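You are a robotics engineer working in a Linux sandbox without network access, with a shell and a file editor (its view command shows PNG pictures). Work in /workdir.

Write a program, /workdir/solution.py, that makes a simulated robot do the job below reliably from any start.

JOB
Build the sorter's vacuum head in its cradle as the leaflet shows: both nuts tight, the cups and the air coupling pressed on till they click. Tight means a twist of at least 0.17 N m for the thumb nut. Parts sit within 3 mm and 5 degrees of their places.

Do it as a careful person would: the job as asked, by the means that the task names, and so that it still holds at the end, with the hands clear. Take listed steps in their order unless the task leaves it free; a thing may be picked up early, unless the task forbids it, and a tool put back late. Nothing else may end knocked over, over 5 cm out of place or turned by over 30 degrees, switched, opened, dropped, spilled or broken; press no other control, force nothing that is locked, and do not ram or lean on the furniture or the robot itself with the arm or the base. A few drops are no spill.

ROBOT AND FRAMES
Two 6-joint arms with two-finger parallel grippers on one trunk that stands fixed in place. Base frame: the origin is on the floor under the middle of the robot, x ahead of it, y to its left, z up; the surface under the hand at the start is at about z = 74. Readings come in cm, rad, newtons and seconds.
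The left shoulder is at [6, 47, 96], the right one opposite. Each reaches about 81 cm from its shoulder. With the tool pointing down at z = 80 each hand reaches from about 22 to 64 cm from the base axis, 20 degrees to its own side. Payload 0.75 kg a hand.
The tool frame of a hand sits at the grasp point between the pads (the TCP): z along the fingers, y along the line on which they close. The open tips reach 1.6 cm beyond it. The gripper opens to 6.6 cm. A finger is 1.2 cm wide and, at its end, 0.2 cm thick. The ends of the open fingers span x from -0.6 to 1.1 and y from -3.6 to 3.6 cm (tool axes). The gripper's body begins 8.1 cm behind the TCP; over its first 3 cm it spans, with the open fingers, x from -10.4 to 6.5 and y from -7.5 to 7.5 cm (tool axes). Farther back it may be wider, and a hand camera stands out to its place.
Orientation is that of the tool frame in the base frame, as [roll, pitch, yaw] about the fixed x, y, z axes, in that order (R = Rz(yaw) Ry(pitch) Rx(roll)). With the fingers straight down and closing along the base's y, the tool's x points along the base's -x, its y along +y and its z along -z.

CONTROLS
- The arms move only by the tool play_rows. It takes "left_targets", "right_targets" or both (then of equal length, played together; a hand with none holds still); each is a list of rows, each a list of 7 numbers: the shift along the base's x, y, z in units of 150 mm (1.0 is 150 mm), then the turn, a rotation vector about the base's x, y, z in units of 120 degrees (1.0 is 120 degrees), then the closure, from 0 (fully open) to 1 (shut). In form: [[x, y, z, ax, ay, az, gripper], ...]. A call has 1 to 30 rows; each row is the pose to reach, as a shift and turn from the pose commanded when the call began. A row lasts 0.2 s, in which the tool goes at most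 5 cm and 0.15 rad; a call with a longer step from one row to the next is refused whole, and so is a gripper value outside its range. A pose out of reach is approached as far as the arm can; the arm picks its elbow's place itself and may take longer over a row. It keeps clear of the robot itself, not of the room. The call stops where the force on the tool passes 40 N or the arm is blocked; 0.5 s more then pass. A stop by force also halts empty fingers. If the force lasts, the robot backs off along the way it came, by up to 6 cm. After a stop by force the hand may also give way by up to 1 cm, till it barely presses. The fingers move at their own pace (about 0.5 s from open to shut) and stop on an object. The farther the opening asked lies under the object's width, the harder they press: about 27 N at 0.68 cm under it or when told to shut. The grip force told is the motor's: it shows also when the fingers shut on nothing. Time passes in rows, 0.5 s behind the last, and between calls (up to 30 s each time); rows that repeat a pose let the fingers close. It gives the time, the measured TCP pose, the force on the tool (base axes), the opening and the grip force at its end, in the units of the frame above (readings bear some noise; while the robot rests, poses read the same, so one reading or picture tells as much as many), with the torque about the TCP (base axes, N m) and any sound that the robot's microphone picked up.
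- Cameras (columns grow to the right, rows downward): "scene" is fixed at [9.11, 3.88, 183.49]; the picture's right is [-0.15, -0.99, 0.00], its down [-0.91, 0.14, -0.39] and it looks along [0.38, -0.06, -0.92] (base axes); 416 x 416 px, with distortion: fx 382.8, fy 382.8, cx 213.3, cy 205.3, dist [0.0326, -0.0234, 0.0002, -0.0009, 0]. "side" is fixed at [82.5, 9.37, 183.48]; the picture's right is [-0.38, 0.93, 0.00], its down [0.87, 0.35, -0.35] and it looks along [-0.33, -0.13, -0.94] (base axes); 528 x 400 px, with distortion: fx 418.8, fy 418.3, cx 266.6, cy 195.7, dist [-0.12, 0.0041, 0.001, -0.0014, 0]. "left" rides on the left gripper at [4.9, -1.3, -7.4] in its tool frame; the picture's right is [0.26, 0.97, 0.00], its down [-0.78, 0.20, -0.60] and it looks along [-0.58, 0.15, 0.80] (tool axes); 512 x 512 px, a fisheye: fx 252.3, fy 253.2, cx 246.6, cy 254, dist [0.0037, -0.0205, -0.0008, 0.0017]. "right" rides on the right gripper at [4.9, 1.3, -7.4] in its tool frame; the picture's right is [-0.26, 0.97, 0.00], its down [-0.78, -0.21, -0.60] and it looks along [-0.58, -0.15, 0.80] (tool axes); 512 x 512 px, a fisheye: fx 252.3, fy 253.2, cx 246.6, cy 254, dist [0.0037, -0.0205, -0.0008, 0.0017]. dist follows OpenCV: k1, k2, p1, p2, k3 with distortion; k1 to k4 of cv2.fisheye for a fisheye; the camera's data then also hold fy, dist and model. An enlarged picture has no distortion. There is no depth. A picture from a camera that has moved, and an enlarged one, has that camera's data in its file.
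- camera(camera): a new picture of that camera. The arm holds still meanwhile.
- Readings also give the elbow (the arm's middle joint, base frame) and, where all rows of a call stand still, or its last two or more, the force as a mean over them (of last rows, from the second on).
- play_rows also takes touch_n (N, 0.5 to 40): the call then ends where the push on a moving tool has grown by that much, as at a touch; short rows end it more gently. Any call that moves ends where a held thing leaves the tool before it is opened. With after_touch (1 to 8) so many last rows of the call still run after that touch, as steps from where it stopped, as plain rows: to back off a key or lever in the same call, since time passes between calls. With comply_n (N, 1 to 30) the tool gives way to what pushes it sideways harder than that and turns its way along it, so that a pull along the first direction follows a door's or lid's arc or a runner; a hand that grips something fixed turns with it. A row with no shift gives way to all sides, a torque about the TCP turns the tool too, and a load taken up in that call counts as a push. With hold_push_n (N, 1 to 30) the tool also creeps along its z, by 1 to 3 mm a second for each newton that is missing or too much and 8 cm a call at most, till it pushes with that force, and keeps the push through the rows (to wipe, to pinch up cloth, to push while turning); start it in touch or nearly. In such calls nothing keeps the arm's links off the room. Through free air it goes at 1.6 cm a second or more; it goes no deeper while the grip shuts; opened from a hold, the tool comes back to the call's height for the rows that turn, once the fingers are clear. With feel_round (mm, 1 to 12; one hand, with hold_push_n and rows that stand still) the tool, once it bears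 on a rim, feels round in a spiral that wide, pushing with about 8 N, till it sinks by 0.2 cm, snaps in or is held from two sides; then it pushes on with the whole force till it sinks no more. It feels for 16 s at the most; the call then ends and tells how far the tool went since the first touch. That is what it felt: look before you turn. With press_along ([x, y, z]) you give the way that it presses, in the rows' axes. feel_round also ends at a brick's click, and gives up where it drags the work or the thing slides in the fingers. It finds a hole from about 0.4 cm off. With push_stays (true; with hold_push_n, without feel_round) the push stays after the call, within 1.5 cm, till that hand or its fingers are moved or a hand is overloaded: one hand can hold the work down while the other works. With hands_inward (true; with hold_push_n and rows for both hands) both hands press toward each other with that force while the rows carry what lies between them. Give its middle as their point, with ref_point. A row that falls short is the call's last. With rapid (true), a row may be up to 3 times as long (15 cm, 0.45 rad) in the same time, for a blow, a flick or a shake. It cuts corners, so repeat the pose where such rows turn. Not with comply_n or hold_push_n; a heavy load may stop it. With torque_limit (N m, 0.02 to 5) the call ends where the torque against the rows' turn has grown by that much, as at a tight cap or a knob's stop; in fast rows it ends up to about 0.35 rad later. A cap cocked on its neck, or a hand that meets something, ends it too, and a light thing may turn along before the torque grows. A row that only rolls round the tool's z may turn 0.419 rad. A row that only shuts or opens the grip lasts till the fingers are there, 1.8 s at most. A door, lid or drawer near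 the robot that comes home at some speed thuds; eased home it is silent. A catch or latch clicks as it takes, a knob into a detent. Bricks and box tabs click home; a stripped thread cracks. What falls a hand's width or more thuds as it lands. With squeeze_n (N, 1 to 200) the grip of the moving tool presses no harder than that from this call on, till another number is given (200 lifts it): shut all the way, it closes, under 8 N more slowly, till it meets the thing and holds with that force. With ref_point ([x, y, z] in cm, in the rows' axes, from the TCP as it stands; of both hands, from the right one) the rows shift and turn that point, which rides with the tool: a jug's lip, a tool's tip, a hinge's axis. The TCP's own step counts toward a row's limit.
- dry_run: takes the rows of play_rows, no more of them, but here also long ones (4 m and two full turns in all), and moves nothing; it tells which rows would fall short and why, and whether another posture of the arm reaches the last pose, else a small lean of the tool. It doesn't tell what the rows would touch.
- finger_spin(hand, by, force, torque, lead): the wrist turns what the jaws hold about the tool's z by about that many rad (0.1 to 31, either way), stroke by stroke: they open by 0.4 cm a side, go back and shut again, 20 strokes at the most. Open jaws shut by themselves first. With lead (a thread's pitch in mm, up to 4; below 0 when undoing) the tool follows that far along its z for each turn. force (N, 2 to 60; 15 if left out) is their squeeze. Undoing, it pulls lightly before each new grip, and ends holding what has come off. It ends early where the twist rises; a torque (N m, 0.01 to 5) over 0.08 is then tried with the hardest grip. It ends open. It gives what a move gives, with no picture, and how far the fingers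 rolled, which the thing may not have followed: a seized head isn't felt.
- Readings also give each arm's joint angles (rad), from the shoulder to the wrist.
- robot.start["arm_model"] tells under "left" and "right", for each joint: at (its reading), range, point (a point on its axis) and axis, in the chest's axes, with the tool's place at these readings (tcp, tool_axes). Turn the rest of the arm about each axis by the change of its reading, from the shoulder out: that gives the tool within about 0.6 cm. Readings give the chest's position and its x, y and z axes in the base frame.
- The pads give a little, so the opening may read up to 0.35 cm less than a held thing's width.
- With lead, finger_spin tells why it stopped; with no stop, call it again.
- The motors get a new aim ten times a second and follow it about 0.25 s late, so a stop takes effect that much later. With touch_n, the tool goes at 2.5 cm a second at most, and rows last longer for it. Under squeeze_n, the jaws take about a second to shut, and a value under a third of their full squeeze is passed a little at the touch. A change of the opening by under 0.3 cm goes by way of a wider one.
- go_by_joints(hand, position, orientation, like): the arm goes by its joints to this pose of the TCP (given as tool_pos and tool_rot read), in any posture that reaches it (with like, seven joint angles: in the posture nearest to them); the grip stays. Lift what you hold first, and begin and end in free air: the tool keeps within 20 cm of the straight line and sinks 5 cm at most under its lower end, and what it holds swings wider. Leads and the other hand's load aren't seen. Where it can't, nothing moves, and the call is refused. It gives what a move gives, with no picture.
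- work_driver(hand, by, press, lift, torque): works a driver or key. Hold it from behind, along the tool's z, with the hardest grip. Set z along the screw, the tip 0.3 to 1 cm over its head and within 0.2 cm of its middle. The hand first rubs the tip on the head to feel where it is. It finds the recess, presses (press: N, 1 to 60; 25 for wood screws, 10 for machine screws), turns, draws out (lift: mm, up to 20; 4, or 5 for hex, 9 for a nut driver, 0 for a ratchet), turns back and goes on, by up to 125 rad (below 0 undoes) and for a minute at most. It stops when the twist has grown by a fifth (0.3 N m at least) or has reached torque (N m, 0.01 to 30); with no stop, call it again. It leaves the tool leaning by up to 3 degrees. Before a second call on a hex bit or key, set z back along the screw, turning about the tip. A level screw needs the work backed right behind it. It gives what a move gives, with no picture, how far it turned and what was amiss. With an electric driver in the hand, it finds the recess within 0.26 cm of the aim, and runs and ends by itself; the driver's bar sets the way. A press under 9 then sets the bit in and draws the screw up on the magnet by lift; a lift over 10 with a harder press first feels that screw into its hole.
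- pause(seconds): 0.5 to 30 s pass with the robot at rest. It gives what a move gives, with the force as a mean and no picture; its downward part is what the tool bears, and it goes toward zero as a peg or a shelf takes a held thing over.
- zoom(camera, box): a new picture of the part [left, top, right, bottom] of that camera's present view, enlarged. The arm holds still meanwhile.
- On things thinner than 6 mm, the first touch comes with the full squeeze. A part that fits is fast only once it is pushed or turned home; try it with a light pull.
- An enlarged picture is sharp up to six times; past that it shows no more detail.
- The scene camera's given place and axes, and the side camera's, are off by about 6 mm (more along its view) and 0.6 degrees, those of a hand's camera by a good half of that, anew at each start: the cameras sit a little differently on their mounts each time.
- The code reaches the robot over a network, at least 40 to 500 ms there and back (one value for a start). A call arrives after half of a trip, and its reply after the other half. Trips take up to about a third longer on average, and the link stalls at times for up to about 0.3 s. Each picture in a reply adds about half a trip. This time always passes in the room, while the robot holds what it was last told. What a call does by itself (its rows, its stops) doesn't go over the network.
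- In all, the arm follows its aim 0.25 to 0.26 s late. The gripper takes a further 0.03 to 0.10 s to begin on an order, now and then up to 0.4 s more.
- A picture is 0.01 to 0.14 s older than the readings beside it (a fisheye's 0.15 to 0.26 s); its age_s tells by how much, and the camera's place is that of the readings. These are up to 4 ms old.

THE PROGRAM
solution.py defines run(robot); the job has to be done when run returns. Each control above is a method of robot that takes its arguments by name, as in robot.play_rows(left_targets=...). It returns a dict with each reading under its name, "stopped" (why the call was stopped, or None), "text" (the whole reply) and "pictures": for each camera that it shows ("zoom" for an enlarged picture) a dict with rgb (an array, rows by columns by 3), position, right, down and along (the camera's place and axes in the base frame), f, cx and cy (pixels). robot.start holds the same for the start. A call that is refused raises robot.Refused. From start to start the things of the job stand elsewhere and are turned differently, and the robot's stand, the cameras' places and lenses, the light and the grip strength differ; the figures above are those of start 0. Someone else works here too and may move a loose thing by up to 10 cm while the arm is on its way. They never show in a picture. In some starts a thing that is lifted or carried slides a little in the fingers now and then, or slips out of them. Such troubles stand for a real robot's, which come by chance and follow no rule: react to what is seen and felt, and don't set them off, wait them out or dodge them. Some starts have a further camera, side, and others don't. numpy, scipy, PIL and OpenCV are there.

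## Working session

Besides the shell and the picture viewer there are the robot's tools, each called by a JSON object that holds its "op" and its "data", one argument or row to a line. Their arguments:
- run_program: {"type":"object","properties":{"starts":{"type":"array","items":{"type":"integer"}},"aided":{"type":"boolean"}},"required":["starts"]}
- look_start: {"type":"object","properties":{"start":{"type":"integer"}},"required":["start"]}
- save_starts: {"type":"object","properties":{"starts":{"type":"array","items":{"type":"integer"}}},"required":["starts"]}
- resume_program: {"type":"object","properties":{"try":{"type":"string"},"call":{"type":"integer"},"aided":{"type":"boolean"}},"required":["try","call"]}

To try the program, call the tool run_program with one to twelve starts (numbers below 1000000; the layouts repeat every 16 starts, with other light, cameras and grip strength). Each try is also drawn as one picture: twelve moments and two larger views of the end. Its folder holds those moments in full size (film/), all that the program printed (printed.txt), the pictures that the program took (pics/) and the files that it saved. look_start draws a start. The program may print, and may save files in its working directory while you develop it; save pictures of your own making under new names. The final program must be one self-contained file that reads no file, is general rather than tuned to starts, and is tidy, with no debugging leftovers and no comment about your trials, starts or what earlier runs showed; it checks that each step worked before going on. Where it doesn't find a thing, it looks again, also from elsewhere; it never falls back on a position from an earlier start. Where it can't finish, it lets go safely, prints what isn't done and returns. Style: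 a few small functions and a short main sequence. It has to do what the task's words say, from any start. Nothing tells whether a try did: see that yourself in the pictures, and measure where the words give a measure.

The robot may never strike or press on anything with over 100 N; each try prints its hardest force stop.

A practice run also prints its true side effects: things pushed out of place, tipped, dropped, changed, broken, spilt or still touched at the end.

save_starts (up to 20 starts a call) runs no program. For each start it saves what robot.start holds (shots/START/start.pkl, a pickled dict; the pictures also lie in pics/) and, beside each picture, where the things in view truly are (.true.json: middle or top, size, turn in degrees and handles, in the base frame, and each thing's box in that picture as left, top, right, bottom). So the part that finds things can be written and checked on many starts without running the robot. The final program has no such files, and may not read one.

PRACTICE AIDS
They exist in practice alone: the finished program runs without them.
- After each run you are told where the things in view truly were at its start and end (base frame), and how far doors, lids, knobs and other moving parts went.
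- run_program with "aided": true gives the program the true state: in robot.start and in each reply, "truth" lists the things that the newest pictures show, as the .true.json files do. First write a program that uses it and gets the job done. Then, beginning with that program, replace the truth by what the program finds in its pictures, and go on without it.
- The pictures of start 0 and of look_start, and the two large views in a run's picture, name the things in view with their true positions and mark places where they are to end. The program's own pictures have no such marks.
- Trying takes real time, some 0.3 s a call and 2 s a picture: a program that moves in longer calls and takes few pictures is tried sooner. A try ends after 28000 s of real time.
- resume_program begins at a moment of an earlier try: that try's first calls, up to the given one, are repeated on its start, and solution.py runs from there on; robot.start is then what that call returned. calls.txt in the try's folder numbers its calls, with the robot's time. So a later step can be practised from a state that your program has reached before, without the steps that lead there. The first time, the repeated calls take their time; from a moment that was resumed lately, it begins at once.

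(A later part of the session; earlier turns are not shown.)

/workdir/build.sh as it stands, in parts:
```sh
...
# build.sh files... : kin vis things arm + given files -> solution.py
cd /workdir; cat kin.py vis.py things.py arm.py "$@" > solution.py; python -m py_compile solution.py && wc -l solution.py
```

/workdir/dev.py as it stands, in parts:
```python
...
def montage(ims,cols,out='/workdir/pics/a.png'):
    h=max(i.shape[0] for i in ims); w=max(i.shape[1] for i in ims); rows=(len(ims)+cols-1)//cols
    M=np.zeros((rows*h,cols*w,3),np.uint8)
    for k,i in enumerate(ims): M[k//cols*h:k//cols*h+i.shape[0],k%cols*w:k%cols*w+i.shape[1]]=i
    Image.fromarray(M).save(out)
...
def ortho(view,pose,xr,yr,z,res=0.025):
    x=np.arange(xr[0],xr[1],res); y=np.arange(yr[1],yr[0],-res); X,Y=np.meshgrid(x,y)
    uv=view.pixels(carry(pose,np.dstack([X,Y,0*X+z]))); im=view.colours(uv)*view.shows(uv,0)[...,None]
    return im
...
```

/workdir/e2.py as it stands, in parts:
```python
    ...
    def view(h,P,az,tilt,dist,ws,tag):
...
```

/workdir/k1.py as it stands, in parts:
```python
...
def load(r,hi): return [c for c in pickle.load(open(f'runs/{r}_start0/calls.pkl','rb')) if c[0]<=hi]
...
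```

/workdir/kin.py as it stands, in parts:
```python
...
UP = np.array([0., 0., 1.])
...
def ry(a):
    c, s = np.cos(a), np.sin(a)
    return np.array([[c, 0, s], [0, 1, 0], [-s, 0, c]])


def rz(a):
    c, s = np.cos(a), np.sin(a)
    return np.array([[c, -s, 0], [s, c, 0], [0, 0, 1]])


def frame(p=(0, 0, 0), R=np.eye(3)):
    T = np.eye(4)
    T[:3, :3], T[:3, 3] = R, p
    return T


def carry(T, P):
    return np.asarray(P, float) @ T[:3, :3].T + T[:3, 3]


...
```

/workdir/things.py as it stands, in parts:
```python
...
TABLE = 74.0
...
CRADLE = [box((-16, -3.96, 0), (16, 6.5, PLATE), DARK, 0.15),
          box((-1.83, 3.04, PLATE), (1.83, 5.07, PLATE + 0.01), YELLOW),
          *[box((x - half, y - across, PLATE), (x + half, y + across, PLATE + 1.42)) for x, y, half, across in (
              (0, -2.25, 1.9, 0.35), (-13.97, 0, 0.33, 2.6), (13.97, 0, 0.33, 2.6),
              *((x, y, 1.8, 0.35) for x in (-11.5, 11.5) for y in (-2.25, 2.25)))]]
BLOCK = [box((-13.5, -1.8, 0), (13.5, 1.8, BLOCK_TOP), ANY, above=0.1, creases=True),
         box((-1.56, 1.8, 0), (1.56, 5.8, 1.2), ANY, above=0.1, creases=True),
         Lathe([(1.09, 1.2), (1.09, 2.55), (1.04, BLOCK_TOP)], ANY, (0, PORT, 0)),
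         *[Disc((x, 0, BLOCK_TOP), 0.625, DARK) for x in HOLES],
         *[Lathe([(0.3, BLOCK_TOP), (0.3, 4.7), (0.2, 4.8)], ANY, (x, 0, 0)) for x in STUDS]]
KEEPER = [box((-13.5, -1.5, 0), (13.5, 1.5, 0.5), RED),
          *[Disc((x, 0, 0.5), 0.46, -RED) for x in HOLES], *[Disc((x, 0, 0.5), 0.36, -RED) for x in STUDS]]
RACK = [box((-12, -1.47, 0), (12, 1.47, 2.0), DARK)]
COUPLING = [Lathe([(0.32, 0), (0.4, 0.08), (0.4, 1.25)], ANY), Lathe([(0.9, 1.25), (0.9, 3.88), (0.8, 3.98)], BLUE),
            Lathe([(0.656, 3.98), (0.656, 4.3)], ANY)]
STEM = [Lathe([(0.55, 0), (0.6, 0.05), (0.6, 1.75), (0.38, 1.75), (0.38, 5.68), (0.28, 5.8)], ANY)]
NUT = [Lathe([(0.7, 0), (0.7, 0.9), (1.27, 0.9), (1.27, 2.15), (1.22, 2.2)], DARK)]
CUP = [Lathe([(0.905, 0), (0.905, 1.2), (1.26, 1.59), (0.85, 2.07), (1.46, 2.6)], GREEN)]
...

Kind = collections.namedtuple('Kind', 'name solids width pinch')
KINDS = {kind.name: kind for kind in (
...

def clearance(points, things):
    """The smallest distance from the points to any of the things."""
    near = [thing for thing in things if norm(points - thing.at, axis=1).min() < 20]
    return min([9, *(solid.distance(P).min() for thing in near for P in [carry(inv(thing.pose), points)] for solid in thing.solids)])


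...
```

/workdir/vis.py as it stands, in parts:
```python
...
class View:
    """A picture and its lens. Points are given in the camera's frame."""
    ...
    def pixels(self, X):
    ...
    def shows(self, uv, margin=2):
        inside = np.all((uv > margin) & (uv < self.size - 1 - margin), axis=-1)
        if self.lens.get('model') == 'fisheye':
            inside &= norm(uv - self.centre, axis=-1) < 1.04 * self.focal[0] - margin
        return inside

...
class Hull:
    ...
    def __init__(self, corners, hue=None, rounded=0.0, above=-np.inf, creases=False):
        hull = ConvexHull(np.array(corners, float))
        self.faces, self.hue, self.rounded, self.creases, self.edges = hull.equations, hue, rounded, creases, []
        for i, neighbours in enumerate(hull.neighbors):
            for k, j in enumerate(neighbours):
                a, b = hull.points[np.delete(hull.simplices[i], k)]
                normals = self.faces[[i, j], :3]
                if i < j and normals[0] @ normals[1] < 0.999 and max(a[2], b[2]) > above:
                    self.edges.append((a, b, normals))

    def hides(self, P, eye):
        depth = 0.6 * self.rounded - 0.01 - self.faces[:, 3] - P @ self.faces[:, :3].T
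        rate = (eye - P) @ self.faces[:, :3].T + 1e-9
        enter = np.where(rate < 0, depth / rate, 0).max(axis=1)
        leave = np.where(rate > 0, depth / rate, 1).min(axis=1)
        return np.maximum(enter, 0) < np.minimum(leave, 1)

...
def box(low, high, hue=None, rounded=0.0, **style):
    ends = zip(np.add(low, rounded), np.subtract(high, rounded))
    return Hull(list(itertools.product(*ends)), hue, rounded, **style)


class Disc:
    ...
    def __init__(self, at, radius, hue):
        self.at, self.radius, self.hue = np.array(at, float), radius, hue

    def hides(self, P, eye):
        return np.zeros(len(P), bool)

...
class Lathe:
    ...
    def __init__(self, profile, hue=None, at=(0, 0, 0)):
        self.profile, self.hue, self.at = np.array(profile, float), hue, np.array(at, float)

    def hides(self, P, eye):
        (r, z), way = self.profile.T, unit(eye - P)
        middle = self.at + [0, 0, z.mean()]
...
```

{"op": "save_starts", "data": {
  "starts": [16,17,18,19,20,21,22,23,24,25,26,27,28,29,30,31,45,61,77,93]
}}

```text
shots/16: start.pkl, pics/000_scene.true.json, pics/000_right.true.json, pics/000_left.true.json, pics/000_side.true.json
shots/17: start.pkl, pics/000_scene.true.json, pics/000_right.true.json, pics/000_left.true.json, pics/000_side.true.json
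shots/18: start.pkl, pics/000_scene.true.json, pics/000_right.true.json, pics/000_left.true.json, pics/000_side.true.json
shots/19: start.pkl, pics/000_scene.true.json, pics/000_right.true.json, pics/000_left.true.json, pics/000_side.true.json
shots/20: start.pkl, pics/000_scene.true.json, pics/000_right.true.json, pics/000_left.true.json, pics/000_side.true.json
shots/21: start.pkl, pics/000_scene.true.json, pics/000_right.true.json, pics/000_left.true.json, pics/000_side.true.json
shots/22: start.pkl, pics/000_scene.true.json, pics/000_right.true.json, pics/000_left.true.json, pics/000_side.true.json
shots/23: start.pkl, pics/000_scene.true.json, pics/000_right.true.json, pics/000_left.true.json, pics/000_side.true.json
shots/24: start.pkl, pics/000_scene.true.json, pics/000_right.true.json, pics/000_left.true.json, pics/000_side.true.json
shots/25: start.pkl, pics/000_scene.true.json, pics/000_right.true.json, pics/000_left.true.json, pics/000_side.true.json
shots/26: start.pkl, pics/000_scene.true.json, pics/000_right.true.json, pics/000_left.true.json, pics/000_side.true.json
shots/27: start.pkl, pics/000_scene.true.json, pics/000_right.true.json, pics/000_left.true.json, pics/000_side.true.json
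shots/28: start.pkl, pics/000_scene.true.json, pics/000_right.true.json, pics/000_left.true.json, pics/000_side.true.json
shots/29: start.pkl, pics/000_scene.true.json, pics/000_right.true.json, pics/000_left.true.json, pics/000_side.true.json
shots/30: start.pkl, pics/000_scene.true.json, pics/000_right.true.json, pics/000_left.true.json, pics/000_side.true.json
shots/31: start.pkl, pics/000_scene.true.json, pics/000_right.true.json, pics/000_left.true.json, pics/000_side.true.json
shots/45: start.pkl, pics/000_scene.true.json, pics/000_right.true.json, pics/000_left.true.json, pics/000_side.true.json
shots/61: start.pkl, pics/000_scene.true.json, pics/000_right.true.json, pics/000_left.true.json, pics/000_side.true.json
shots/77: start.pkl, pics/000_scene.true.json, pics/000_right.true.json, pics/000_left.true.json, pics/000_side.true.json
shots/93: start.pkl, pics/000_scene.true.json, pics/000_right.true.json, pics/000_left.true.json, pics/000_side.true.json
```

```bash
cd /workdir && export OMP_NUM_THREADS=1 OPENBLAS_NUM_THREADS=1; python - <<'E'
from dev import *
import os
for i in sorted(int(d) for d in os.listdir('shots')):
    if i<16 and i!=13: continue
    s=pickle.load(open(f'shots/{i}/start.pkl','rb')); p=s['pictures']
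    print(i,np.round(p['scene']['position']),round(p['scene']['f']),p['scene']['rgb'].shape[:2],'| side',np.round(p['side']['position']),round(p['side']['f']),p['side']['rgb'].shape[:2],'|',round(p['left']['f']),p['left']['rgb'].shape[:2],p['left'].get('model'),[k for k in s if 'head' in k], s['chest position'])
V=pickle.load(open('runs/022_start13/views.pkl','rb')); s=pickle.load(open('shots/13/start.pkl','rb'))
print(V['scene_full']['along'],s['pictures']['scene']['along']); print([l for l in s['text'].split('\n') if 'head' in l])
ims=[]
for st in (0,13,12,15):
    V=pickle.load(open(glob.glob(f'runs/02[12]_start{st}/views.pkl')[0],'rb'))
    M=np.zeros((600,300,3))
    for k,(x,y) in enumerate(itertools.product((26,56),(-60,-20,20))):
        v=View(V['scene'][k]); o=ortho(v,inv(v.pose),(x,x+30),(y,y+40),75,0.2)
        M[(20-y)*5:(20-y)*5+200,(x-26)*5:(x-26)*5+150]=o[:200,:150]
    ims.append(M.astype(np.uint8)); print(V['scene'][0]['rgb'].shape,V['scene'][0]['f'])
montage(ims,4)
E
```

```text
13 [-12.  -1. 150.] 197 (416, 416) | side [ 53. -14. 192.] 388 (400, 528) | 252 (512, 512) fisheye ['head pan, tilt'] [-0.02, -0.02, 96.0]
16 [ 75. -21. 185.] 376 (416, 416) | side [ 18.  20. 185.] 434 (400, 528) | 252 (512, 512) fisheye [] [-0.0, -0.02, 96.0]
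17 [ 26.  12. 189.] 404 (416, 416) | side [ 80.   3. 222.] 488 (400, 528) | 252 (512, 512) fisheye [] [-0.01, -0.01, 95.99]
18 [ 62. -34. 183.] 426 (416, 416) | side [ 15.  24. 183.] 454 (400, 528) | 252 (512, 512) fisheye [] [-0.01, 0.01, 96.01]
19 [ 26.  21. 188.] 394 (416, 416) | side [ 69. -33. 222.] 474 (400, 528) | 252 (512, 512) fisheye [] [0.01, -0.0, 96.0]
20 [ 28.   6. 187.] 385 (416, 416) | side [ 81.  -7. 218.] 488 (400, 528) | 252 (512, 512) fisheye [] [0.0, 0.02, 96.0]
21 [ 18.  24. 182.] 375 (416, 416) | side [ 82. -12. 182.] 420 (400, 528) | 252 (512, 512) fisheye [] [0.01, -0.01, 95.99]
22 [ 23.   2. 189.] 409 (416, 416) | side [-39.  40. 129.] 436 (400, 528) | 252 (512, 512) fisheye [] [-0.0, 0.0, 95.99]
23 [ 27.   6. 187.] 358 (416, 416) | side [ 93. -50. 155.] 383 (400, 528) | 252 (512, 512) fisheye [] [0.01, 0.02, 96.0]
24 [ 18.   4. 192.] 310 (416, 416) | side [ 82. -13. 225.] 488 (400, 528) | 252 (512, 512) fisheye [] [0.01, 0.01, 96.0]
25 [ 25.  -5. 186.] 347 (416, 416) | side [ 78.   4. 218.] 488 (400, 528) | 252 (512, 512) fisheye [] [0.01, 0.01, 95.99]
26 [ 57.  -4. 222.] 521 (416, 416) | side [ 17. -53. 165.] 415 (400, 528) | 252 (512, 512) fisheye [] [-0.01, 0.01, 96.0]
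27 [ 26.   0. 187.] 414 (416, 416) | side [ 72.  20. 221.] 488 (400, 528) | 252 (512, 512) fisheye [] [-0.02, -0.01, 96.0]
28 [  1. -11. 222.] 463 (416, 416) | side [ 78.   7. 189.] 380 (400, 528) | 252 (512, 512) fisheye [] [0.02, 0.02, 96.01]
29 [ 17. -17. 189.] 378 (416, 416) | side [ 74.  18. 222.] 417 (400, 528) | 252 (512, 512) fisheye [] [-0.02, -0.01, 95.98]
30 [ 21. -10. 190.] 412 (416, 416) | side [ 82.  -2. 185.] 414 (400, 528) | 252 (512, 512) fisheye [] [-0.01, -0.0, 96.0]
31 [  9.   5. 220.] 546 (416, 416) | side [ 81.  -2. 182.] 420 (400, 528) | 252 (512, 512) fisheye [] [-0.01, 0.01, 95.99]
45 [  6.  -8. 223.] 498 (416, 416) | side [ 67.  -7. 189.] 416 (400, 528) | 252 (512, 512) fisheye [] [-0.01, 0.0, 96.02]
61 [-13.  -2. 149.] 219 (416, 416) | side [ 60.  -9. 191.] 405 (400, 528) | 252 (512, 512) fisheye ['head pan, tilt'] [-0.0, 0.0, 96.0]
77 [ 62. -17. 190.] 335 (416, 416) | side [ -0. -49. 171.] 452 (400, 528) | 252 (512, 512) fisheye [] [0.01, 0.0, 96.01]
93 [ 17.   8. 190.] 339 (416, 416) | side [ 66.  23. 223.] 436 (400, 528) | 252 (512, 512) fisheye [] [-0.0, 0.02, 95.99]
[ 0.676 -0.083 -0.732] [ 0.676 -0.083 -0.732]
['head pan, tilt: [-0.122, 0.822]']
(416, 416, 3) 965.9
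(416, 416, 3) 740.6
(416, 416, 3) 942.2
(416, 416, 3) 1238.0
```

View /workdir/pics/a.png

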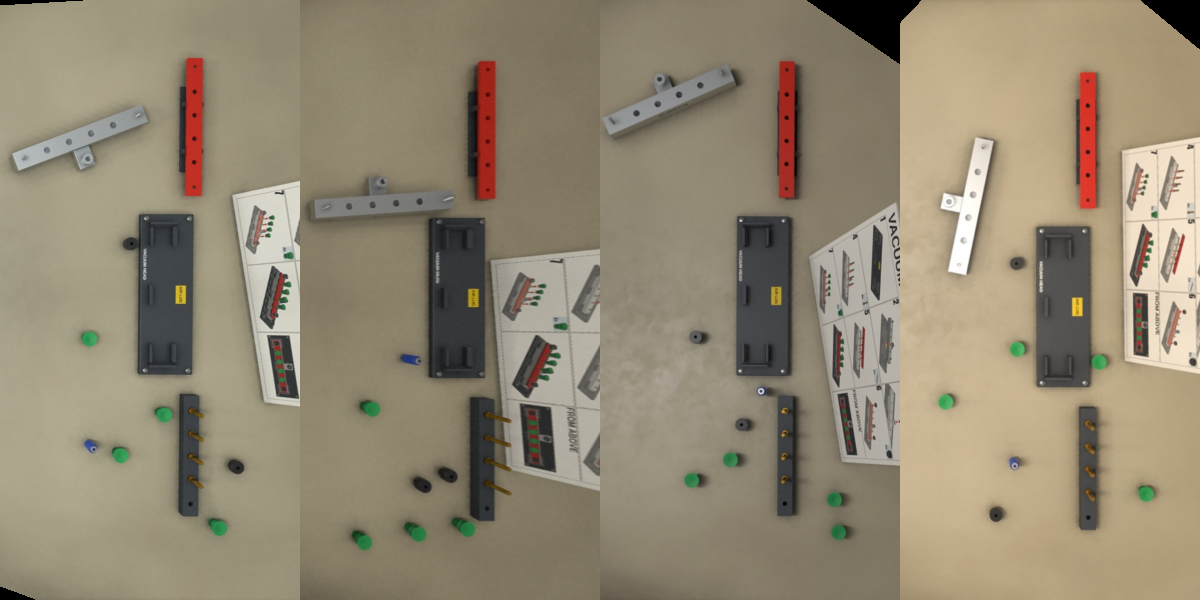

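```bash
cd /workdir && export OMP_NUM_THREADS=1 OPENBLAS_NUM_THREADS=1; cat > f1.py <<'E'
from dev import *
ims=[]
NM={'air coupling':'coupling','suction cup':'cup','thumb nut':'nut','brass stem':'stem'}
for st in range(16):
    V=pickle.load(open(glob.glob(f'runs/02[12]_start{st}/views.pkl')[0],'rb'))
    tr={(t['name'],tuple(t['centre'])):t for t in V['truth']}.values()
    row=[]
    for cam in ('scene','side'):
        v=View(V[cam+'_full']); o=ortho(v,inv(v.pose),(30,60),(-50,50),74,.5).reshape(-1,3); tab=np.median(o[o.sum(1)>0],0)
        print(st,cam,tab.round(),end=' | ')
        for nm in ('air coupling','suction cup','thumb nut','brass stem'):
            t=[t for t in tr if t['name']==nm][0]; x,y,z=t['centre']
            k=int(x>56)*3+int((y+60)//40); v=View(V[cam][k])
            o=ortho(v,inv(v.pose),(x-3.6,x+3.6),(y-3.6,y+3.6),z,.1)[:72,:72]
            row.append(np.clip(o/tab*150,0,255).astype(np.uint8))
    print()
    ims+=row
montage(ims,16)
E
python f1.py
```

```text
0 scene [165. 159. 134.] | 0 side [137. 142. 128.] | 
1 scene [147. 129.  99.] | 1 side [139. 127. 103.] | 
2 scene [150. 137. 110.] | 2 side [151. 143. 118.] | 
3 scene [135. 122. 100.] | 3 side [132. 118.  97.] | 
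4 scene [112. 107.  91.] | 4 side [141. 135. 115.] | 
5 scene [135. 120.  99.] | 5 side [151. 138. 116.] | 
6 scene [162. 161. 141.] | 6 side [163. 156. 129.] | 
7 scene [124. 116. 103.] | 7 side [144. 140. 126.] | 
8 scene [144. 130. 109.] | 8 side [152. 141. 123.] | 
9 scene [156. 159. 140.] | 9 side [156. 150. 131.] | 
10 scene [136. 125. 105.] | 10 side [129. 119. 100.] | 
11 scene [137. 130. 118.] | 11 side [135. 129. 120.] | 
12 scene [145. 137. 118.] | 12 side [143. 128. 105.] | 
13 scene [140. 131. 108.] | 13 side [146. 132. 108.] | 
14 scene [137. 128. 110.] | 14 side [139. 132. 115.] | 
15 scene [198. 178. 145.] | 15 side [147. 140. 116.] | 
```

View /workdir/pics/a.png

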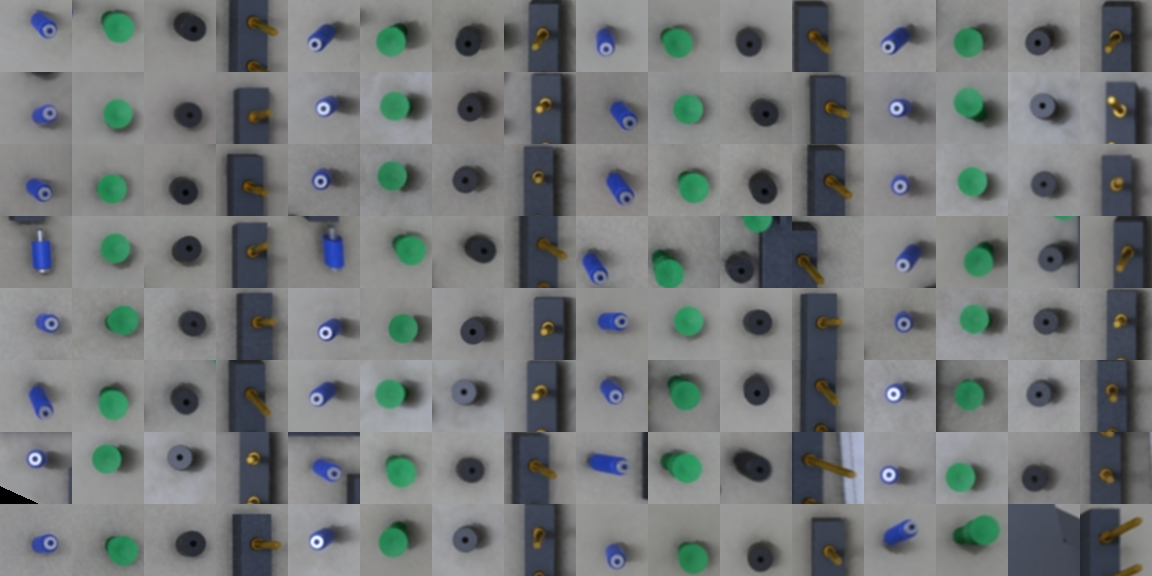

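```bash
cd /workdir && export OMP_NUM_THREADS=1 OPENBLAS_NUM_THREADS=1; cat > f2.py <<'E'
from dev import *
P=np.array([(0,0,-.1),(.1,.16,-.9),(.1,.16,.1),(.85,-.2,-.4),(.35,.8,-.4),(-1.1,-.1,-.5),(-.2,-.7,-.3)])
COL=np.array([(120,110,80),(0,0,0),(255,255,255),(0,200,0),(0,0,255),(255,0,0),(255,220,0)],np.uint8)
ims=[]
for st,cam in ((0,'scene'),(13,'scene'),(12,'scene'),(15,'scene'),(1,'side'),(3,'side'),(10,'side'),(11,'side'),(7,'scene'),(6,'side'),(4,'scene'),(15,'side')):
    V=pickle.load(open(glob.glob(f'runs/02[12]_start{st}/views.pkl')[0],'rb'))
    M=np.zeros((480,240,3))
    for k,(x,y) in enumerate(itertools.product((26,56),(-60,-20,20))):
        v=View(V[cam][k]); o=ortho(v,inv(v.pose),(x,x+30),(y,y+40),75,0.25)
        M[(20-y)*4:(20-y)*4+160,(x-26)*4:(x-26)*4+120]=o[:160,:120]
    v=View(V[cam+'_full']); o=ortho(v,inv(v.pose),(30,60),(-50,50),74,.5).reshape(-1,3); tab=np.median(o[o.sum(1)>0],0)
    r,g,b=np.moveaxis(np.log((M+8)/(tab+8)),-1,0)
    F=np.stack([g-r,b-g,(r+g+b)/3],-1)
    d=norm((F[:,:,None]-P)*[1,1,.25],axis=-1)
    ims.append(COL[d.argmin(-1)])
montage(ims,6)
E
python f2.py
```

```text
(no output)
```

View /workdir/pics/a.png

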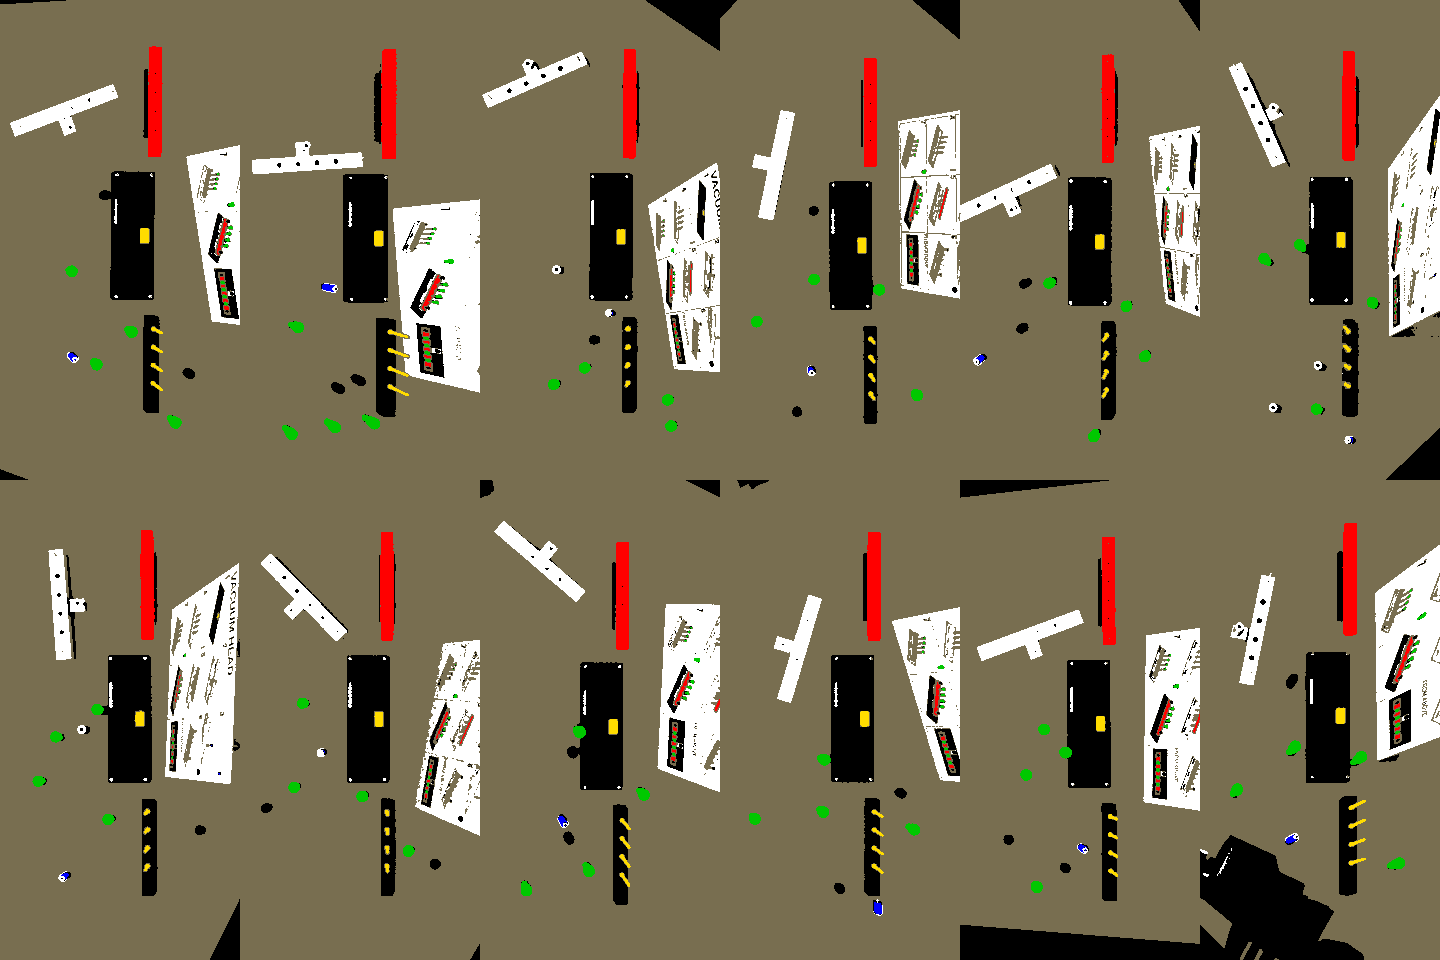

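```bash
cd /workdir && export OMP_NUM_THREADS=1 OPENBLAS_NUM_THREADS=1; cp things.py things_v1.py; cp vis.py vis_v1.py; cp arm.py arm_v2.py
python - <<'E'
import re
s=open('vis.py').read()
s=s.replace("""        self.faces, self.hue, self.rounded, self.creases, self.edges = hull.equations, hue, rounded, creases, []
""","""        self.faces, self.hue, self.rounded, self.creases, self.edges = hull.equations, hue, rounded, creases, []
        self.pieces = [hull.points]
""")
s=s.replace("""        self.at, self.radius, self.hue = np.array(at, float), radius, hue
""","""        self.at, self.radius, self.hue, self.pieces = np.array(at, float), radius, hue, []
""")
s=s.replace("""        self.profile, self.hue, self.at = np.array(profile, float), hue, np.array(at, float)
""","""        self.profile, self.hue, self.at = np.array(profile, float), hue, np.array(at, float)
        rings = [[(r * np.cos(a), r * np.sin(a), z) for a in np.arange(16) * np.pi / 8] for r, z in profile]
        self.pieces = [self.at + (lower + upper) for lower, upper in zip(rings, rings[1:])]
""")
open('vis.py','w').write(s)
s=open('things.py').read()
a=s.index("Kind = collections"); b=s.index("def clearance")
s=s[:a]+'''# coats: which paints cover which solids; floor: the height it is found at; slant: of its axis when it lies on its side.
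Kind = collections.namedtuple('Kind', 'solids coats width pinch floor slant', defaults=(0, 0, 0, None))
KINDS = {'cradle': Kind(CRADLE, {'black': CRADLE[:1], 'yellow': CRADLE[1:2]}),
         'rack': Kind(RACK, {'black': RACK}),
         'stand': Kind(STAND, {'black': STAND}),
         'block': Kind(BLOCK, {'silver': BLOCK[:3]}, 3.6, 2.2),
         'keeper': Kind(KEEPER, {'red': KEEPER[:1]}, 3.0, 0.3, floor=1.6),
         'coupling': Kind(COUPLING, {'blue': COUPLING[1:2], 'blue silver black': COUPLING}, 1.8, 2.8, slant=0),
         'stem': Kind(STEM, {'yellow': STEM}, 0.76, 3.8, floor=0.4, slant=-3),
         'nut': Kind(NUT, {'black silver': NUT}, 2.5, 1.65, slant=0),
         'cup': Kind(CUP, {'green': CUP}, 2.9, 1.8, slant=12)}


def corners(solids):
    return np.vstack([piece for solid in solids for piece in solid.pieces])


def attitudes(name):
    """The ways in which a thing can rest, as poses about the point under its middle."""
    kind = KINDS[name]
    if kind.slant is None:
        return [frame(kind.floor * UP, rz(a)) for a in np.radians(np.arange(0, 360, 3))]
    points, poses = corners(kind.solids), [frame(kind.floor * UP)]
    lying = [rz(a) @ ry(np.radians(90 - kind.slant)) for a in np.radians(np.arange(0, 360, 15))]
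    for R in lying + [ry(np.pi)] * (name in ('nut', 'cup')):
        poses.append(frame([*-(R @ points.mean(axis=0))[:2], -(points @ R[2]).min()], R))
    return poses


class Thing:
    def __init__(self, name, pose):
        self.name, self.pose, self.fixed = name, pose, False
        self.solids, self.coats, self.width, self.pinch = KINDS[name][:4]

    @property
    def at(self):
        return self.pose[:3, 3]


'''+s[b:]
s=s.replace("COUPLING = [","STAND = [box((-8.6, -2.2, -1.6), (8.6, 2.2, 0.4))]\nCOUPLING = [",1)
open('things.py','w').write(s)
E
cat > see.py <<'E'


# ---------------------------------------------------------------- finding things by their paint

# Green over red, blue over green, and brightness: as logarithms, against the table's colour.
PAINTS = {'table': (0, 0, -.1), 'black': (.1, .16, -.9), 'silver': (.1, .16, .1), 'green': (.85, -.2, -.4),
          'blue': (.35, .8, -.4), 'red': (-1.1, -.1, -.5), 'yellow': (-.2, -.7, -.3)}


def table_colour(view):
    grid = np.stack(np.meshgrid(np.arange(28, 60.), np.arange(-50, 50.), TABLE), axis=-1)[:, :, 0]
    uv = view.pixels(carry(inv(view.pose), grid))
    colours = view.colours(uv)[view.shows(uv)]
    warmth = colours[:, 0] - colours[:, 2]
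    return np.median(colours[warmth >= np.percentile(warmth, 30)], axis=0)


class Chart:
    """A picture laid flat just above the table, round a point, and sorted by paint."""

    def __init__(self, view, near, half, pixel):
        self.eye, self.pixel, self.corner = view.pose[:3, 3], pixel, np.r_[near[:2] - half, TABLE + 1.5]
        steps = np.arange(0, 2 * half, pixel)
        X = carry(inv(view.pose), self.corner + np.stack(np.meshgrid(steps, steps, 0), axis=-1)[:, :, 0])
        uv = view.pixels(X)
        seen = view.shows(uv, 0)
        for solids, place in view.screens:
            for solid in solids:
                seen[seen] = ~solid.hides(carry(inv(place), X[seen]), inv(place)[:3, 3])
        r, g, b = np.log((view.colours(uv) + 8) / (view.table + 8)).transpose(2, 0, 1)
        unlike = [(g - r - u) ** 2 + (b - g - v) ** 2 + ((r + g + b) / 3 - w) ** 2 / 16 for u, v, w in PAINTS.values()]
        self.paint = np.argmin(unlike, axis=0) * seen

    def cover(self, solids, pose):
        """The silhouette of solids."""
        shape = np.zeros(self.paint.shape, np.uint8)
        for piece in (piece for solid in solids for piece in solid.pieces):
            rays = carry(pose, piece) - self.eye
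            flat = self.eye - self.corner + rays * (self.corner[2] - self.eye[2]) / np.minimum(rays[:, 2:], -1)
            cv2.fillConvexPoly(shape, cv2.convexHull((16 * flat[:, :2] / self.pixel).astype(np.int32)), 1, shift=4)
        return shape

    def grown(self, shape, by):
        return cv2.dilate(shape, np.ones((2 * round(by / self.pixel) + 1,) * 2))

    def unexplained(self, paints, known):
        """Where these paints show and no known thing accounts for them."""
        taken = np.zeros(self.paint.shape, np.uint8)
        for thing in known:
            for coat, solids in thing.coats.items():
                if set(coat.split()) & set(paints.split()):
                    taken |= self.cover(solids, thing.pose)
        shown = np.isin(self.paint, [list(PAINTS).index(paint) for paint in paints.split()])
        return (shown & (self.grown(taken, 0.4) == 0)).astype(np.float32)


def spot(view, name, known, near, half, pixel):
    """Each way in which a thing may rest near a point, with how well its silhouette fits, best first."""
    kind, near = KINDS[name], np.r_[near[:2], TABLE]
    size = norm(corners(kind.solids), axis=1).max()
    chart, fits = Chart(view, near, half + size + 1, pixel), []
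    masks = [chart.unexplained(paints, known) for paints in kind.coats]
    for attitude in attitudes(name) if masks[0].any() else ():
        pose = frame(near) @ attitude
        shapes = [chart.cover(solids, pose) for solids in kind.coats.values()]
        rims = [chart.grown(shape, 0.5 + size / 15) for shape in shapes]
        x, y, w, h = cv2.boundingRect(np.max(rims, axis=0))
        if all(shape.any() for shape in shapes):
            fit = sum(cv2.matchTemplate(mask, (2 * shape - np.float32(rim))[y:y + h, x:x + w], cv2.TM_CCORR) / shape.sum()
                      for mask, shape, rim in zip(masks, shapes, rims)) / len(masks)
            _, score, _, (u, v) = cv2.minMaxLoc(fit)
            fits.append((score, frame([(u - x) * pixel, (v - y) * pixel, 0]) @ pose))
    return sorted(fits, key=lambda fit: -fit[0]) or [(0.0, frame(near))]
E
cat > f3.py <<'E'
from dev import *
exec(open('see.py').read())
NM={'air coupling':'coupling','suction cup':'cup','thumb nut':'nut','brass stem':'stem','manifold block':'block','keeper plate':'keeper'}
for st in map(int,sys.argv[1:]):
  V=pickle.load(open(glob.glob(f'runs/02[12]_start{st}/views.pkl')[0],'rb'))
  tr=list({(t['name'],tuple(t['centre'])):t for t in V['truth']}.values())
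  for cam in ('scene','side'):
    t0=time.time()
    full=View(V[cam+'_full']); tab=table_colour(full); tiles=[(View(p),np.array([x+15,y+20.])) for p,(x,y) in zip(V[cam],itertools.product((26,56),(-60,-20,20)))]
    for v in [full]+[t[0] for t in tiles]: v.table=tab; v.screens=[]
    known=[]; out=''
    for name in ['cradle','keeper','rack','block','coupling']+['stem']*4+['cup']*4+['nut']*3:
        if KINDS[name].slant is None:
            s,p=spot(full,name,known,np.array([55,0.]),45,0.5)[0]; s,p=spot(full,name,known,p[:3,3],1,0.2)[0]
        else:
            (s,p),v=max(((spot(v,name,known,c,18,0.2)[0],v) for v,c in tiles),key=lambda f:f[0][0]); s,p=spot(v,name,known,p[:3,3],1,0.1)[0]
        if name=='cradle':
            sh=np.array([57,0,74])-p[:3,3]
            for v in [full]+[t[0] for t in tiles]: v.pose=frame(sh)@v.pose
            p=frame(sh)@p; out+='cr %.2f %s %.0f'%(s,sh[:2].round(1),np.degrees(np.arctan2(p[1,0],p[0,0])))
        else:
            c=carry(p,(corners(KINDS[name].solids).max(0)+corners(KINDS[name].solids).min(0))/2)
            d=[(norm(c[:2]-t['centre'][:2]),t) for t in tr if NM.get(t['name'])==name] or [(norm(c[:2]-[63,-32]),dict(yaw=-90))]
            e,t=min(d,key=lambda a:a[0]); yaw=(np.degrees(np.arctan2(p[1,0],p[0,0]))-t['yaw']+90)%180-90
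            out+=' %s %.2f/%.1f%s'%(name[:2] if name!=known[-1].name else '',s,e,('/%.0f'%yaw if KINDS[name].slant is None else '' if p[2,2]>.9 else 'L' if p[2,2]>-.9 else 'U'))
        known.append(Thing(name,p))
        if name=='keeper': known.append(Thing('stand',p))
    print(st,cam[:2],out,'%.0fs'%(time.time()-t0))
E
(python f3.py 0 1 2 3 4 5 6 7 > /tmp/a.txt 2>&1 &) ; python f3.py 8 9 10 11 12 13 14 15 > /tmp/b.txt 2>&1; sleep 10; cat /tmp/a.txt /tmp/b.txt
```

```text
0 sc cr 0.85 [-1.  -1.2] -90 ke 0.92/0.4/0 ra 0.75/0.3/0 bl 0.88/0.5/0 co 0.68/0.5 st 0.60/0.5  0.60/0.5  0.60/0.4  0.61/0.6 cu 0.93/0.2  0.93/0.3  0.93/0.4  0.92/0.4 nu 0.90/0.4U  0.87/0.4U  0.37/23.4L 2s
0 si cr 0.86 [-0.1  0. ] -90 ke 0.94/0.5/0 ra 0.73/0.2/0 bl 0.84/0.5/0 co 0.63/0.1 st 0.58/1.0  0.59/0.7  0.61/0.4  0.63/0.4 cu 0.92/0.3  0.91/0.2  0.92/0.1  0.92/0.2 nu 0.92/0.6U  0.78/0.7  0.30/29.9L 3s
1 sc cr 0.87 [0.8 0.5] -90 ke 0.89/0.4/0 ra 0.73/0.2/0 bl 0.92/0.0/-1 co 0.61/0.2 st 0.59/0.4  0.62/0.1  0.61/0.2  0.61/0.1 cu 0.93/0.1  0.91/0.4  0.90/0.4  0.90/0.5 nu 0.85/0.1U  0.82/0.3L  0.29/35.6L 2s
1 si cr 0.83 [0.2 0.3] -90 ke 0.91/0.4/0 ra 0.75/0.4/0 bl 0.91/0.2/-1 co 0.62/0.1 st 0.56/0.4  0.57/0.7  0.55/0.7  0.55/0.7 cu 0.93/0.0  0.92/0.1  0.92/0.0  0.93/0.1 nu 0.90/0.3U  0.84/0.3  0.30/36.8L 3s
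2 sc cr 0.86 [-0.7  0.8] -90 ke 0.93/0.4/0 ra 0.74/0.1/0 bl 0.89/0.2/-1 co 0.57/0.1 st 0.60/0.1  0.56/0.2  0.59/0.2  0.59/0.2 cu 0.94/0.6U  0.95/0.6U  0.93/0.6U  0.96/0.6U nu 0.86/0.3U  0.86/0.3U  0.31/30.7 2s
2 si cr 0.86 [-0.1 -0.2] -90 ke 0.92/0.2/0 ra 0.71/0.5/0 bl 0.87/0.1/-1 co 0.46/0.3 st 0.63/0.4  0.72/0.1  0.67/0.2  0.67/0.1 cu 0.91/0.4  0.90/0.3  0.89/0.2  0.89/0.3 nu 0.85/0.5  0.86/0.3U  0.33/55.0L 3s
3 sc cr 0.85 [-0.5 -0.2] -90 ke 0.90/0.6/0 ra 0.78/0.6/0 bl 0.89/0.6/-0 co 0.70/0.7 st 0.65/0.6  0.64/1.0  0.66/1.0  0.66/0.8 cu 0.94/0.1  0.96/0.8  0.97/0.3U  0.95/0.3 nu 0.91/0.8U  0.89/1.0U  0.50/22.1L 2s
3 si cr 0.88 [0. 0.] -90 ke 0.89/0.3/0 ra 0.71/0.6/0 bl 0.79/0.3/-0 co 0.41/0.1 st 0.70/0.3  0.69/0.2  0.65/0.2  0.65/0.2 cu 0.91/0.2  0.89/0.3  0.89/0.1  0.91/0.2 nu 0.81/0.1U  0.81/0.3  0.32/38.1 3s
4 sc cr 0.87 [0.  0.8] -90 ke 0.92/0.3/0 ra 0.75/0.2/0 bl 0.93/0.1/1 co 0.66/0.0 st 0.64/0.7  0.60/0.8  0.63/0.5  0.61/0.5 cu 0.95/0.1  0.95/0.7U  0.94/0.0  0.94/0.2 nu 0.88/0.6U  0.86/0.6U  0.26/27.3L 2s
4 si cr 0.86 [ 0.5 -0.4] -90 ke 0.91/0.3/0 ra 0.74/0.6/0 bl 0.81/0.4/-2 co 0.43/0.3 st 0.64/0.6  0.86/0.4  0.72/0.4  0.62/0.4 cu 0.97/0.2U  0.94/0.3  0.94/0.4  0.94/0.2U nu 0.86/0.5  0.88/0.5  0.37/33.1L 3s
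5 sc cr 0.87 [-0.8  0.2] -90 ke 0.94/0.6/0 ra 0.71/0.6/0 bl 0.90/0.5/-1 co 0.70/0.4 st 0.60/0.5  0.61/1.3  0.61/0.9  0.61/0.7 cu 0.96/0.4  0.94/0.6  0.93/0.3  0.93/0.4 nu 0.91/0.7U  0.88/0.3U  0.30/31.6L 3s
5 si cr 0.87 [0.  0.2] -90 ke 0.92/0.4/0 ra 0.66/52.9/0 bl 0.74/0.9/2 co 0.43/0.2 st 0.77/0.2  0.74/0.1  0.86/0.2  0.75/0.2 cu 0.94/0.6U  0.95/0.2U  0.95/0.5U  0.95/0.2U nu 0.85/0.3  0.85/0.2U  0.36/18.6L 3s
6 sc cr 0.89 [-0.3 -0.3] -90 ke 0.93/0.2/0 ra 0.82/0.2/0 bl 0.83/0.3/-1 co 0.80/0.2L st 0.63/0.1  0.62/0.1  0.63/0.0  0.59/0.1 cu 0.94/0.1  0.94/0.4U  0.94/0.2  0.93/0.2 nu 0.89/0.4U  0.90/0.5U  0.32/35.5L 3s
6 si cr 0.86 [-1.  -0.3] -90 ke 0.94/0.0/0 ra 0.70/0.4/0 bl 0.79/0.3/2 co 0.76/0.3L st 0.59/0.7  0.58/0.8  0.58/0.7  0.57/0.7 cu 0.95/0.2  0.92/0.3  0.91/0.2  0.90/0.3 nu 0.84/0.3U  0.85/0.4U  0.39/87.4L 3s
7 sc cr 0.86 [1.8 1.5] -90 ke 0.90/0.6/0 ra 0.73/0.3/0 bl 0.86/0.5/-2 co 0.69/0.3 st 0.58/0.1  0.57/0.9  0.57/0.9  0.56/0.9 cu 0.93/0.1  0.92/0.1  0.91/0.2  0.93/0.3 nu 0.93/0.3U  0.86/0.2  0.30/37.9L 3s
7 si cr 0.84 [-0.8  0.5] -90 ke 0.89/0.3/0 ra 0.71/0.5/0 bl 0.91/0.2/1 co 0.62/0.3 st 0.56/0.7  0.56/0.1  0.55/0.5  0.55/0.4 cu 0.91/0.2  0.91/0.4U  0.88/0.1  0.89/0.3 nu 0.86/0.3  0.73/0.6  0.32/37.4L 3s
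8 sc cr 0.87 [-1.  -0.3] -90 ke 0.94/0.3/0 ra 0.76/0.2/0 bl 0.85/0.4/1 co 0.56/0.1 st 0.61/0.4  0.60/0.2  0.61/0.2  0.61/0.2 cu 0.95/0.2  0.96/0.8U  0.95/0.4U  0.93/0.0 nu 0.92/0.4U  0.85/0.5U  0.32/30.4L 2s
8 si cr 0.85 [-0.5  0.5] -90 ke 0.90/0.3/0 ra 0.62/0.7/0 bl 0.68/0.5/1 co 0.51/0.1 st 0.75/0.1  0.72/0.1  0.67/0.2  0.70/0.2 cu 0.95/0.2U  0.92/0.2  0.95/0.3U  0.92/0.2 nu 0.86/0.4  0.83/0.4  0.26/35.7 2s
9 sc cr 0.89 [ 0.  -0.2] -90 ke 0.92/0.7/0 ra 0.76/0.1/0 bl 0.71/0.4/-3 co 0.70/0.3 st 0.59/0.1  0.58/0.4  0.61/0.1  0.61/0.2 cu 0.93/0.0  0.95/0.7U  0.92/0.1  0.94/0.8U nu 0.89/0.2U  0.84/0.4U  0.39/51.4L 2s
9 si cr 0.86 [-0.3 -0.2] -90 ke 0.90/0.5/0 ra 0.68/0.4/0 bl 0.83/0.4/0 co 0.48/0.1 st 0.77/0.1  0.69/0.2  0.61/0.1  0.66/0.1 cu 0.93/0.4U  0.88/0.4  0.90/0.4  0.93/0.5U nu 0.89/0.1U  0.86/0.4  0.36/43.9U 2s
10 sc cr 0.88 [-0.3  0.3] -90 ke 0.96/0.2/0 ra 0.70/0.2/0 bl 0.90/0.1/-1 co 0.69/0.0 st 0.57/1.2  0.57/0.2  0.57/0.9  0.58/0.5 cu 0.94/0.1  0.92/0.1  0.93/0.1  0.93/0.1 nu 0.93/0.6U  0.90/0.2U  0.37/14.7L 3s
10 si cr 0.84 [ 0.2 -0.3] -90 ke 0.91/0.1/0 ra 0.74/0.4/0 bl 0.84/0.7/2 co 0.60/0.2 st 0.69/0.1  0.61/0.3  0.65/0.3  0.66/0.2 cu 0.93/0.4U  0.89/0.0  0.89/0.1  0.92/0.6U nu 0.83/0.1U  0.88/0.3U  0.37/54.9L 2s
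11 sc cr 0.89 [ 0.  -0.5] -90 ke 0.96/0.3/0 ra 0.75/0.1/0 bl 0.93/0.2/1 co 0.61/0.2 st 0.61/0.5  0.58/0.5  0.59/0.5  0.59/0.2 cu 0.92/0.2  0.92/0.3  0.95/0.1  0.91/0.4 nu 0.93/0.5  0.87/0.0U  0.44/76.8L 3s
11 si cr 0.82 [ 0.7 -0.2] -90 ke 0.92/0.4/0 ra 0.65/59.2/-3 bl 0.94/0.3/1 co 0.35/0.4 st 0.64/0.3  0.63/0.3  0.59/0.4  0.56/0.4 cu 0.95/0.4U  0.94/0.2U  0.94/0.2U  0.94/0.4 nu 0.92/0.5U  0.86/0.4U  0.35/19.3L 2s
12 sc cr 0.84 [-0.1 -0.8] -90 ke 0.90/0.4/0 ra 0.71/0.2/0 bl 0.65/0.3/0 co 0.41/0.1 st 0.68/0.3  0.73/0.3  0.79/0.1  0.72/0.2 cu 0.94/0.3  0.93/0.4U  0.95/0.3U  0.92/0.5U nu 0.89/0.2U  0.83/0.4  0.26/22.6L 2s
12 si cr 0.87 [0. 0.] -90 ke 0.93/0.4/0 ra 0.73/0.4/0 bl 0.85/0.1/0 co 0.66/0.0 st 0.56/0.8  0.56/0.8  0.57/0.0  0.57/0.7 cu 0.89/0.1  0.91/0.1  0.90/0.1  0.90/0.1 nu 0.82/0.3L  0.80/0.3U  0.31/21.8L 2s
13 sc cr 0.69 [ 0.3 -0.7] -90 ke 0.88/0.4/0 ra 0.78/0.4/0 bl 0.78/0.7/-1 co 0.74/0.5 st 0.62/3.8L  0.61/4.3L  0.61/3.7L  0.54/0.4 cu 0.90/0.4  0.90/0.4  0.92/0.5  0.90/0.5 nu 0.90/0.7L  0.88/0.6U  0.32/13.4L 3s
13 si cr 0.86 [1.2 0.6] -90 ke 0.93/0.2/0 ra 0.79/0.6/0 bl 0.87/0.2/-1 co 0.00/25.3 st 0.78/0.4  0.74/4.3  0.64/0.6  0.62/0.6 cu 0.94/0.4  0.94/0.4  0.93/0.4  0.95/0.4U nu 0.88/0.6U  0.75/24.2U  0.30/57.4L 3s
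14 sc cr 0.85 [-1.  -0.1] -90 ke 0.94/0.3/0 ra 0.77/0.5/0 bl 0.88/0.2/1 co 0.62/0.5 st 0.61/0.7  0.61/0.8  0.62/0.6  0.60/0.6 cu 0.95/0.9  0.93/0.6  0.95/0.8  0.94/0.4 nu 0.90/0.5U  0.88/0.9U  0.40/26.8L 2s
14 si cr 0.84 [0.4 0. ] -90 ke 0.93/0.3/0 ra 0.70/0.6/0 bl 0.90/0.4/1 co 0.49/0.4 st 0.62/0.2  0.53/0.6  0.56/0.4  0.55/0.2 cu 0.92/0.4  0.93/0.3U  0.91/0.6  0.90/0.5 nu 0.90/0.3U  0.88/0.3U  0.30/43.0L 3s
15 sc cr 0.87 [-0.3  1.3] -90 ke 0.89/0.2/0 ra 0.72/0.4/0 bl 0.94/0.1/0 co 0.57/0.2 st 0.60/0.8  0.62/0.5  0.63/0.5  0.62/0.5 cu 0.97/0.0  0.97/0.4U  0.96/0.5U  0.92/0.3 nu 0.86/0.2U  0.83/0.7U  0.31/24.6L 3s
15 si cr 0.89 [ 0.2 -1.1] -90 ke 0.91/0.4/0 ra 0.76/0.5/0 bl 0.59/57.7/60 co 0.68/0.6 st 0.59/0.3  0.59/1.1  0.58/0.9  0.58/0.4 cu 0.92/0.4  0.93/0.3  0.93/0.3  0.92/0.4 nu 0.92/0.4L  0.53/18.6L  0.39/25.4L 3s
```

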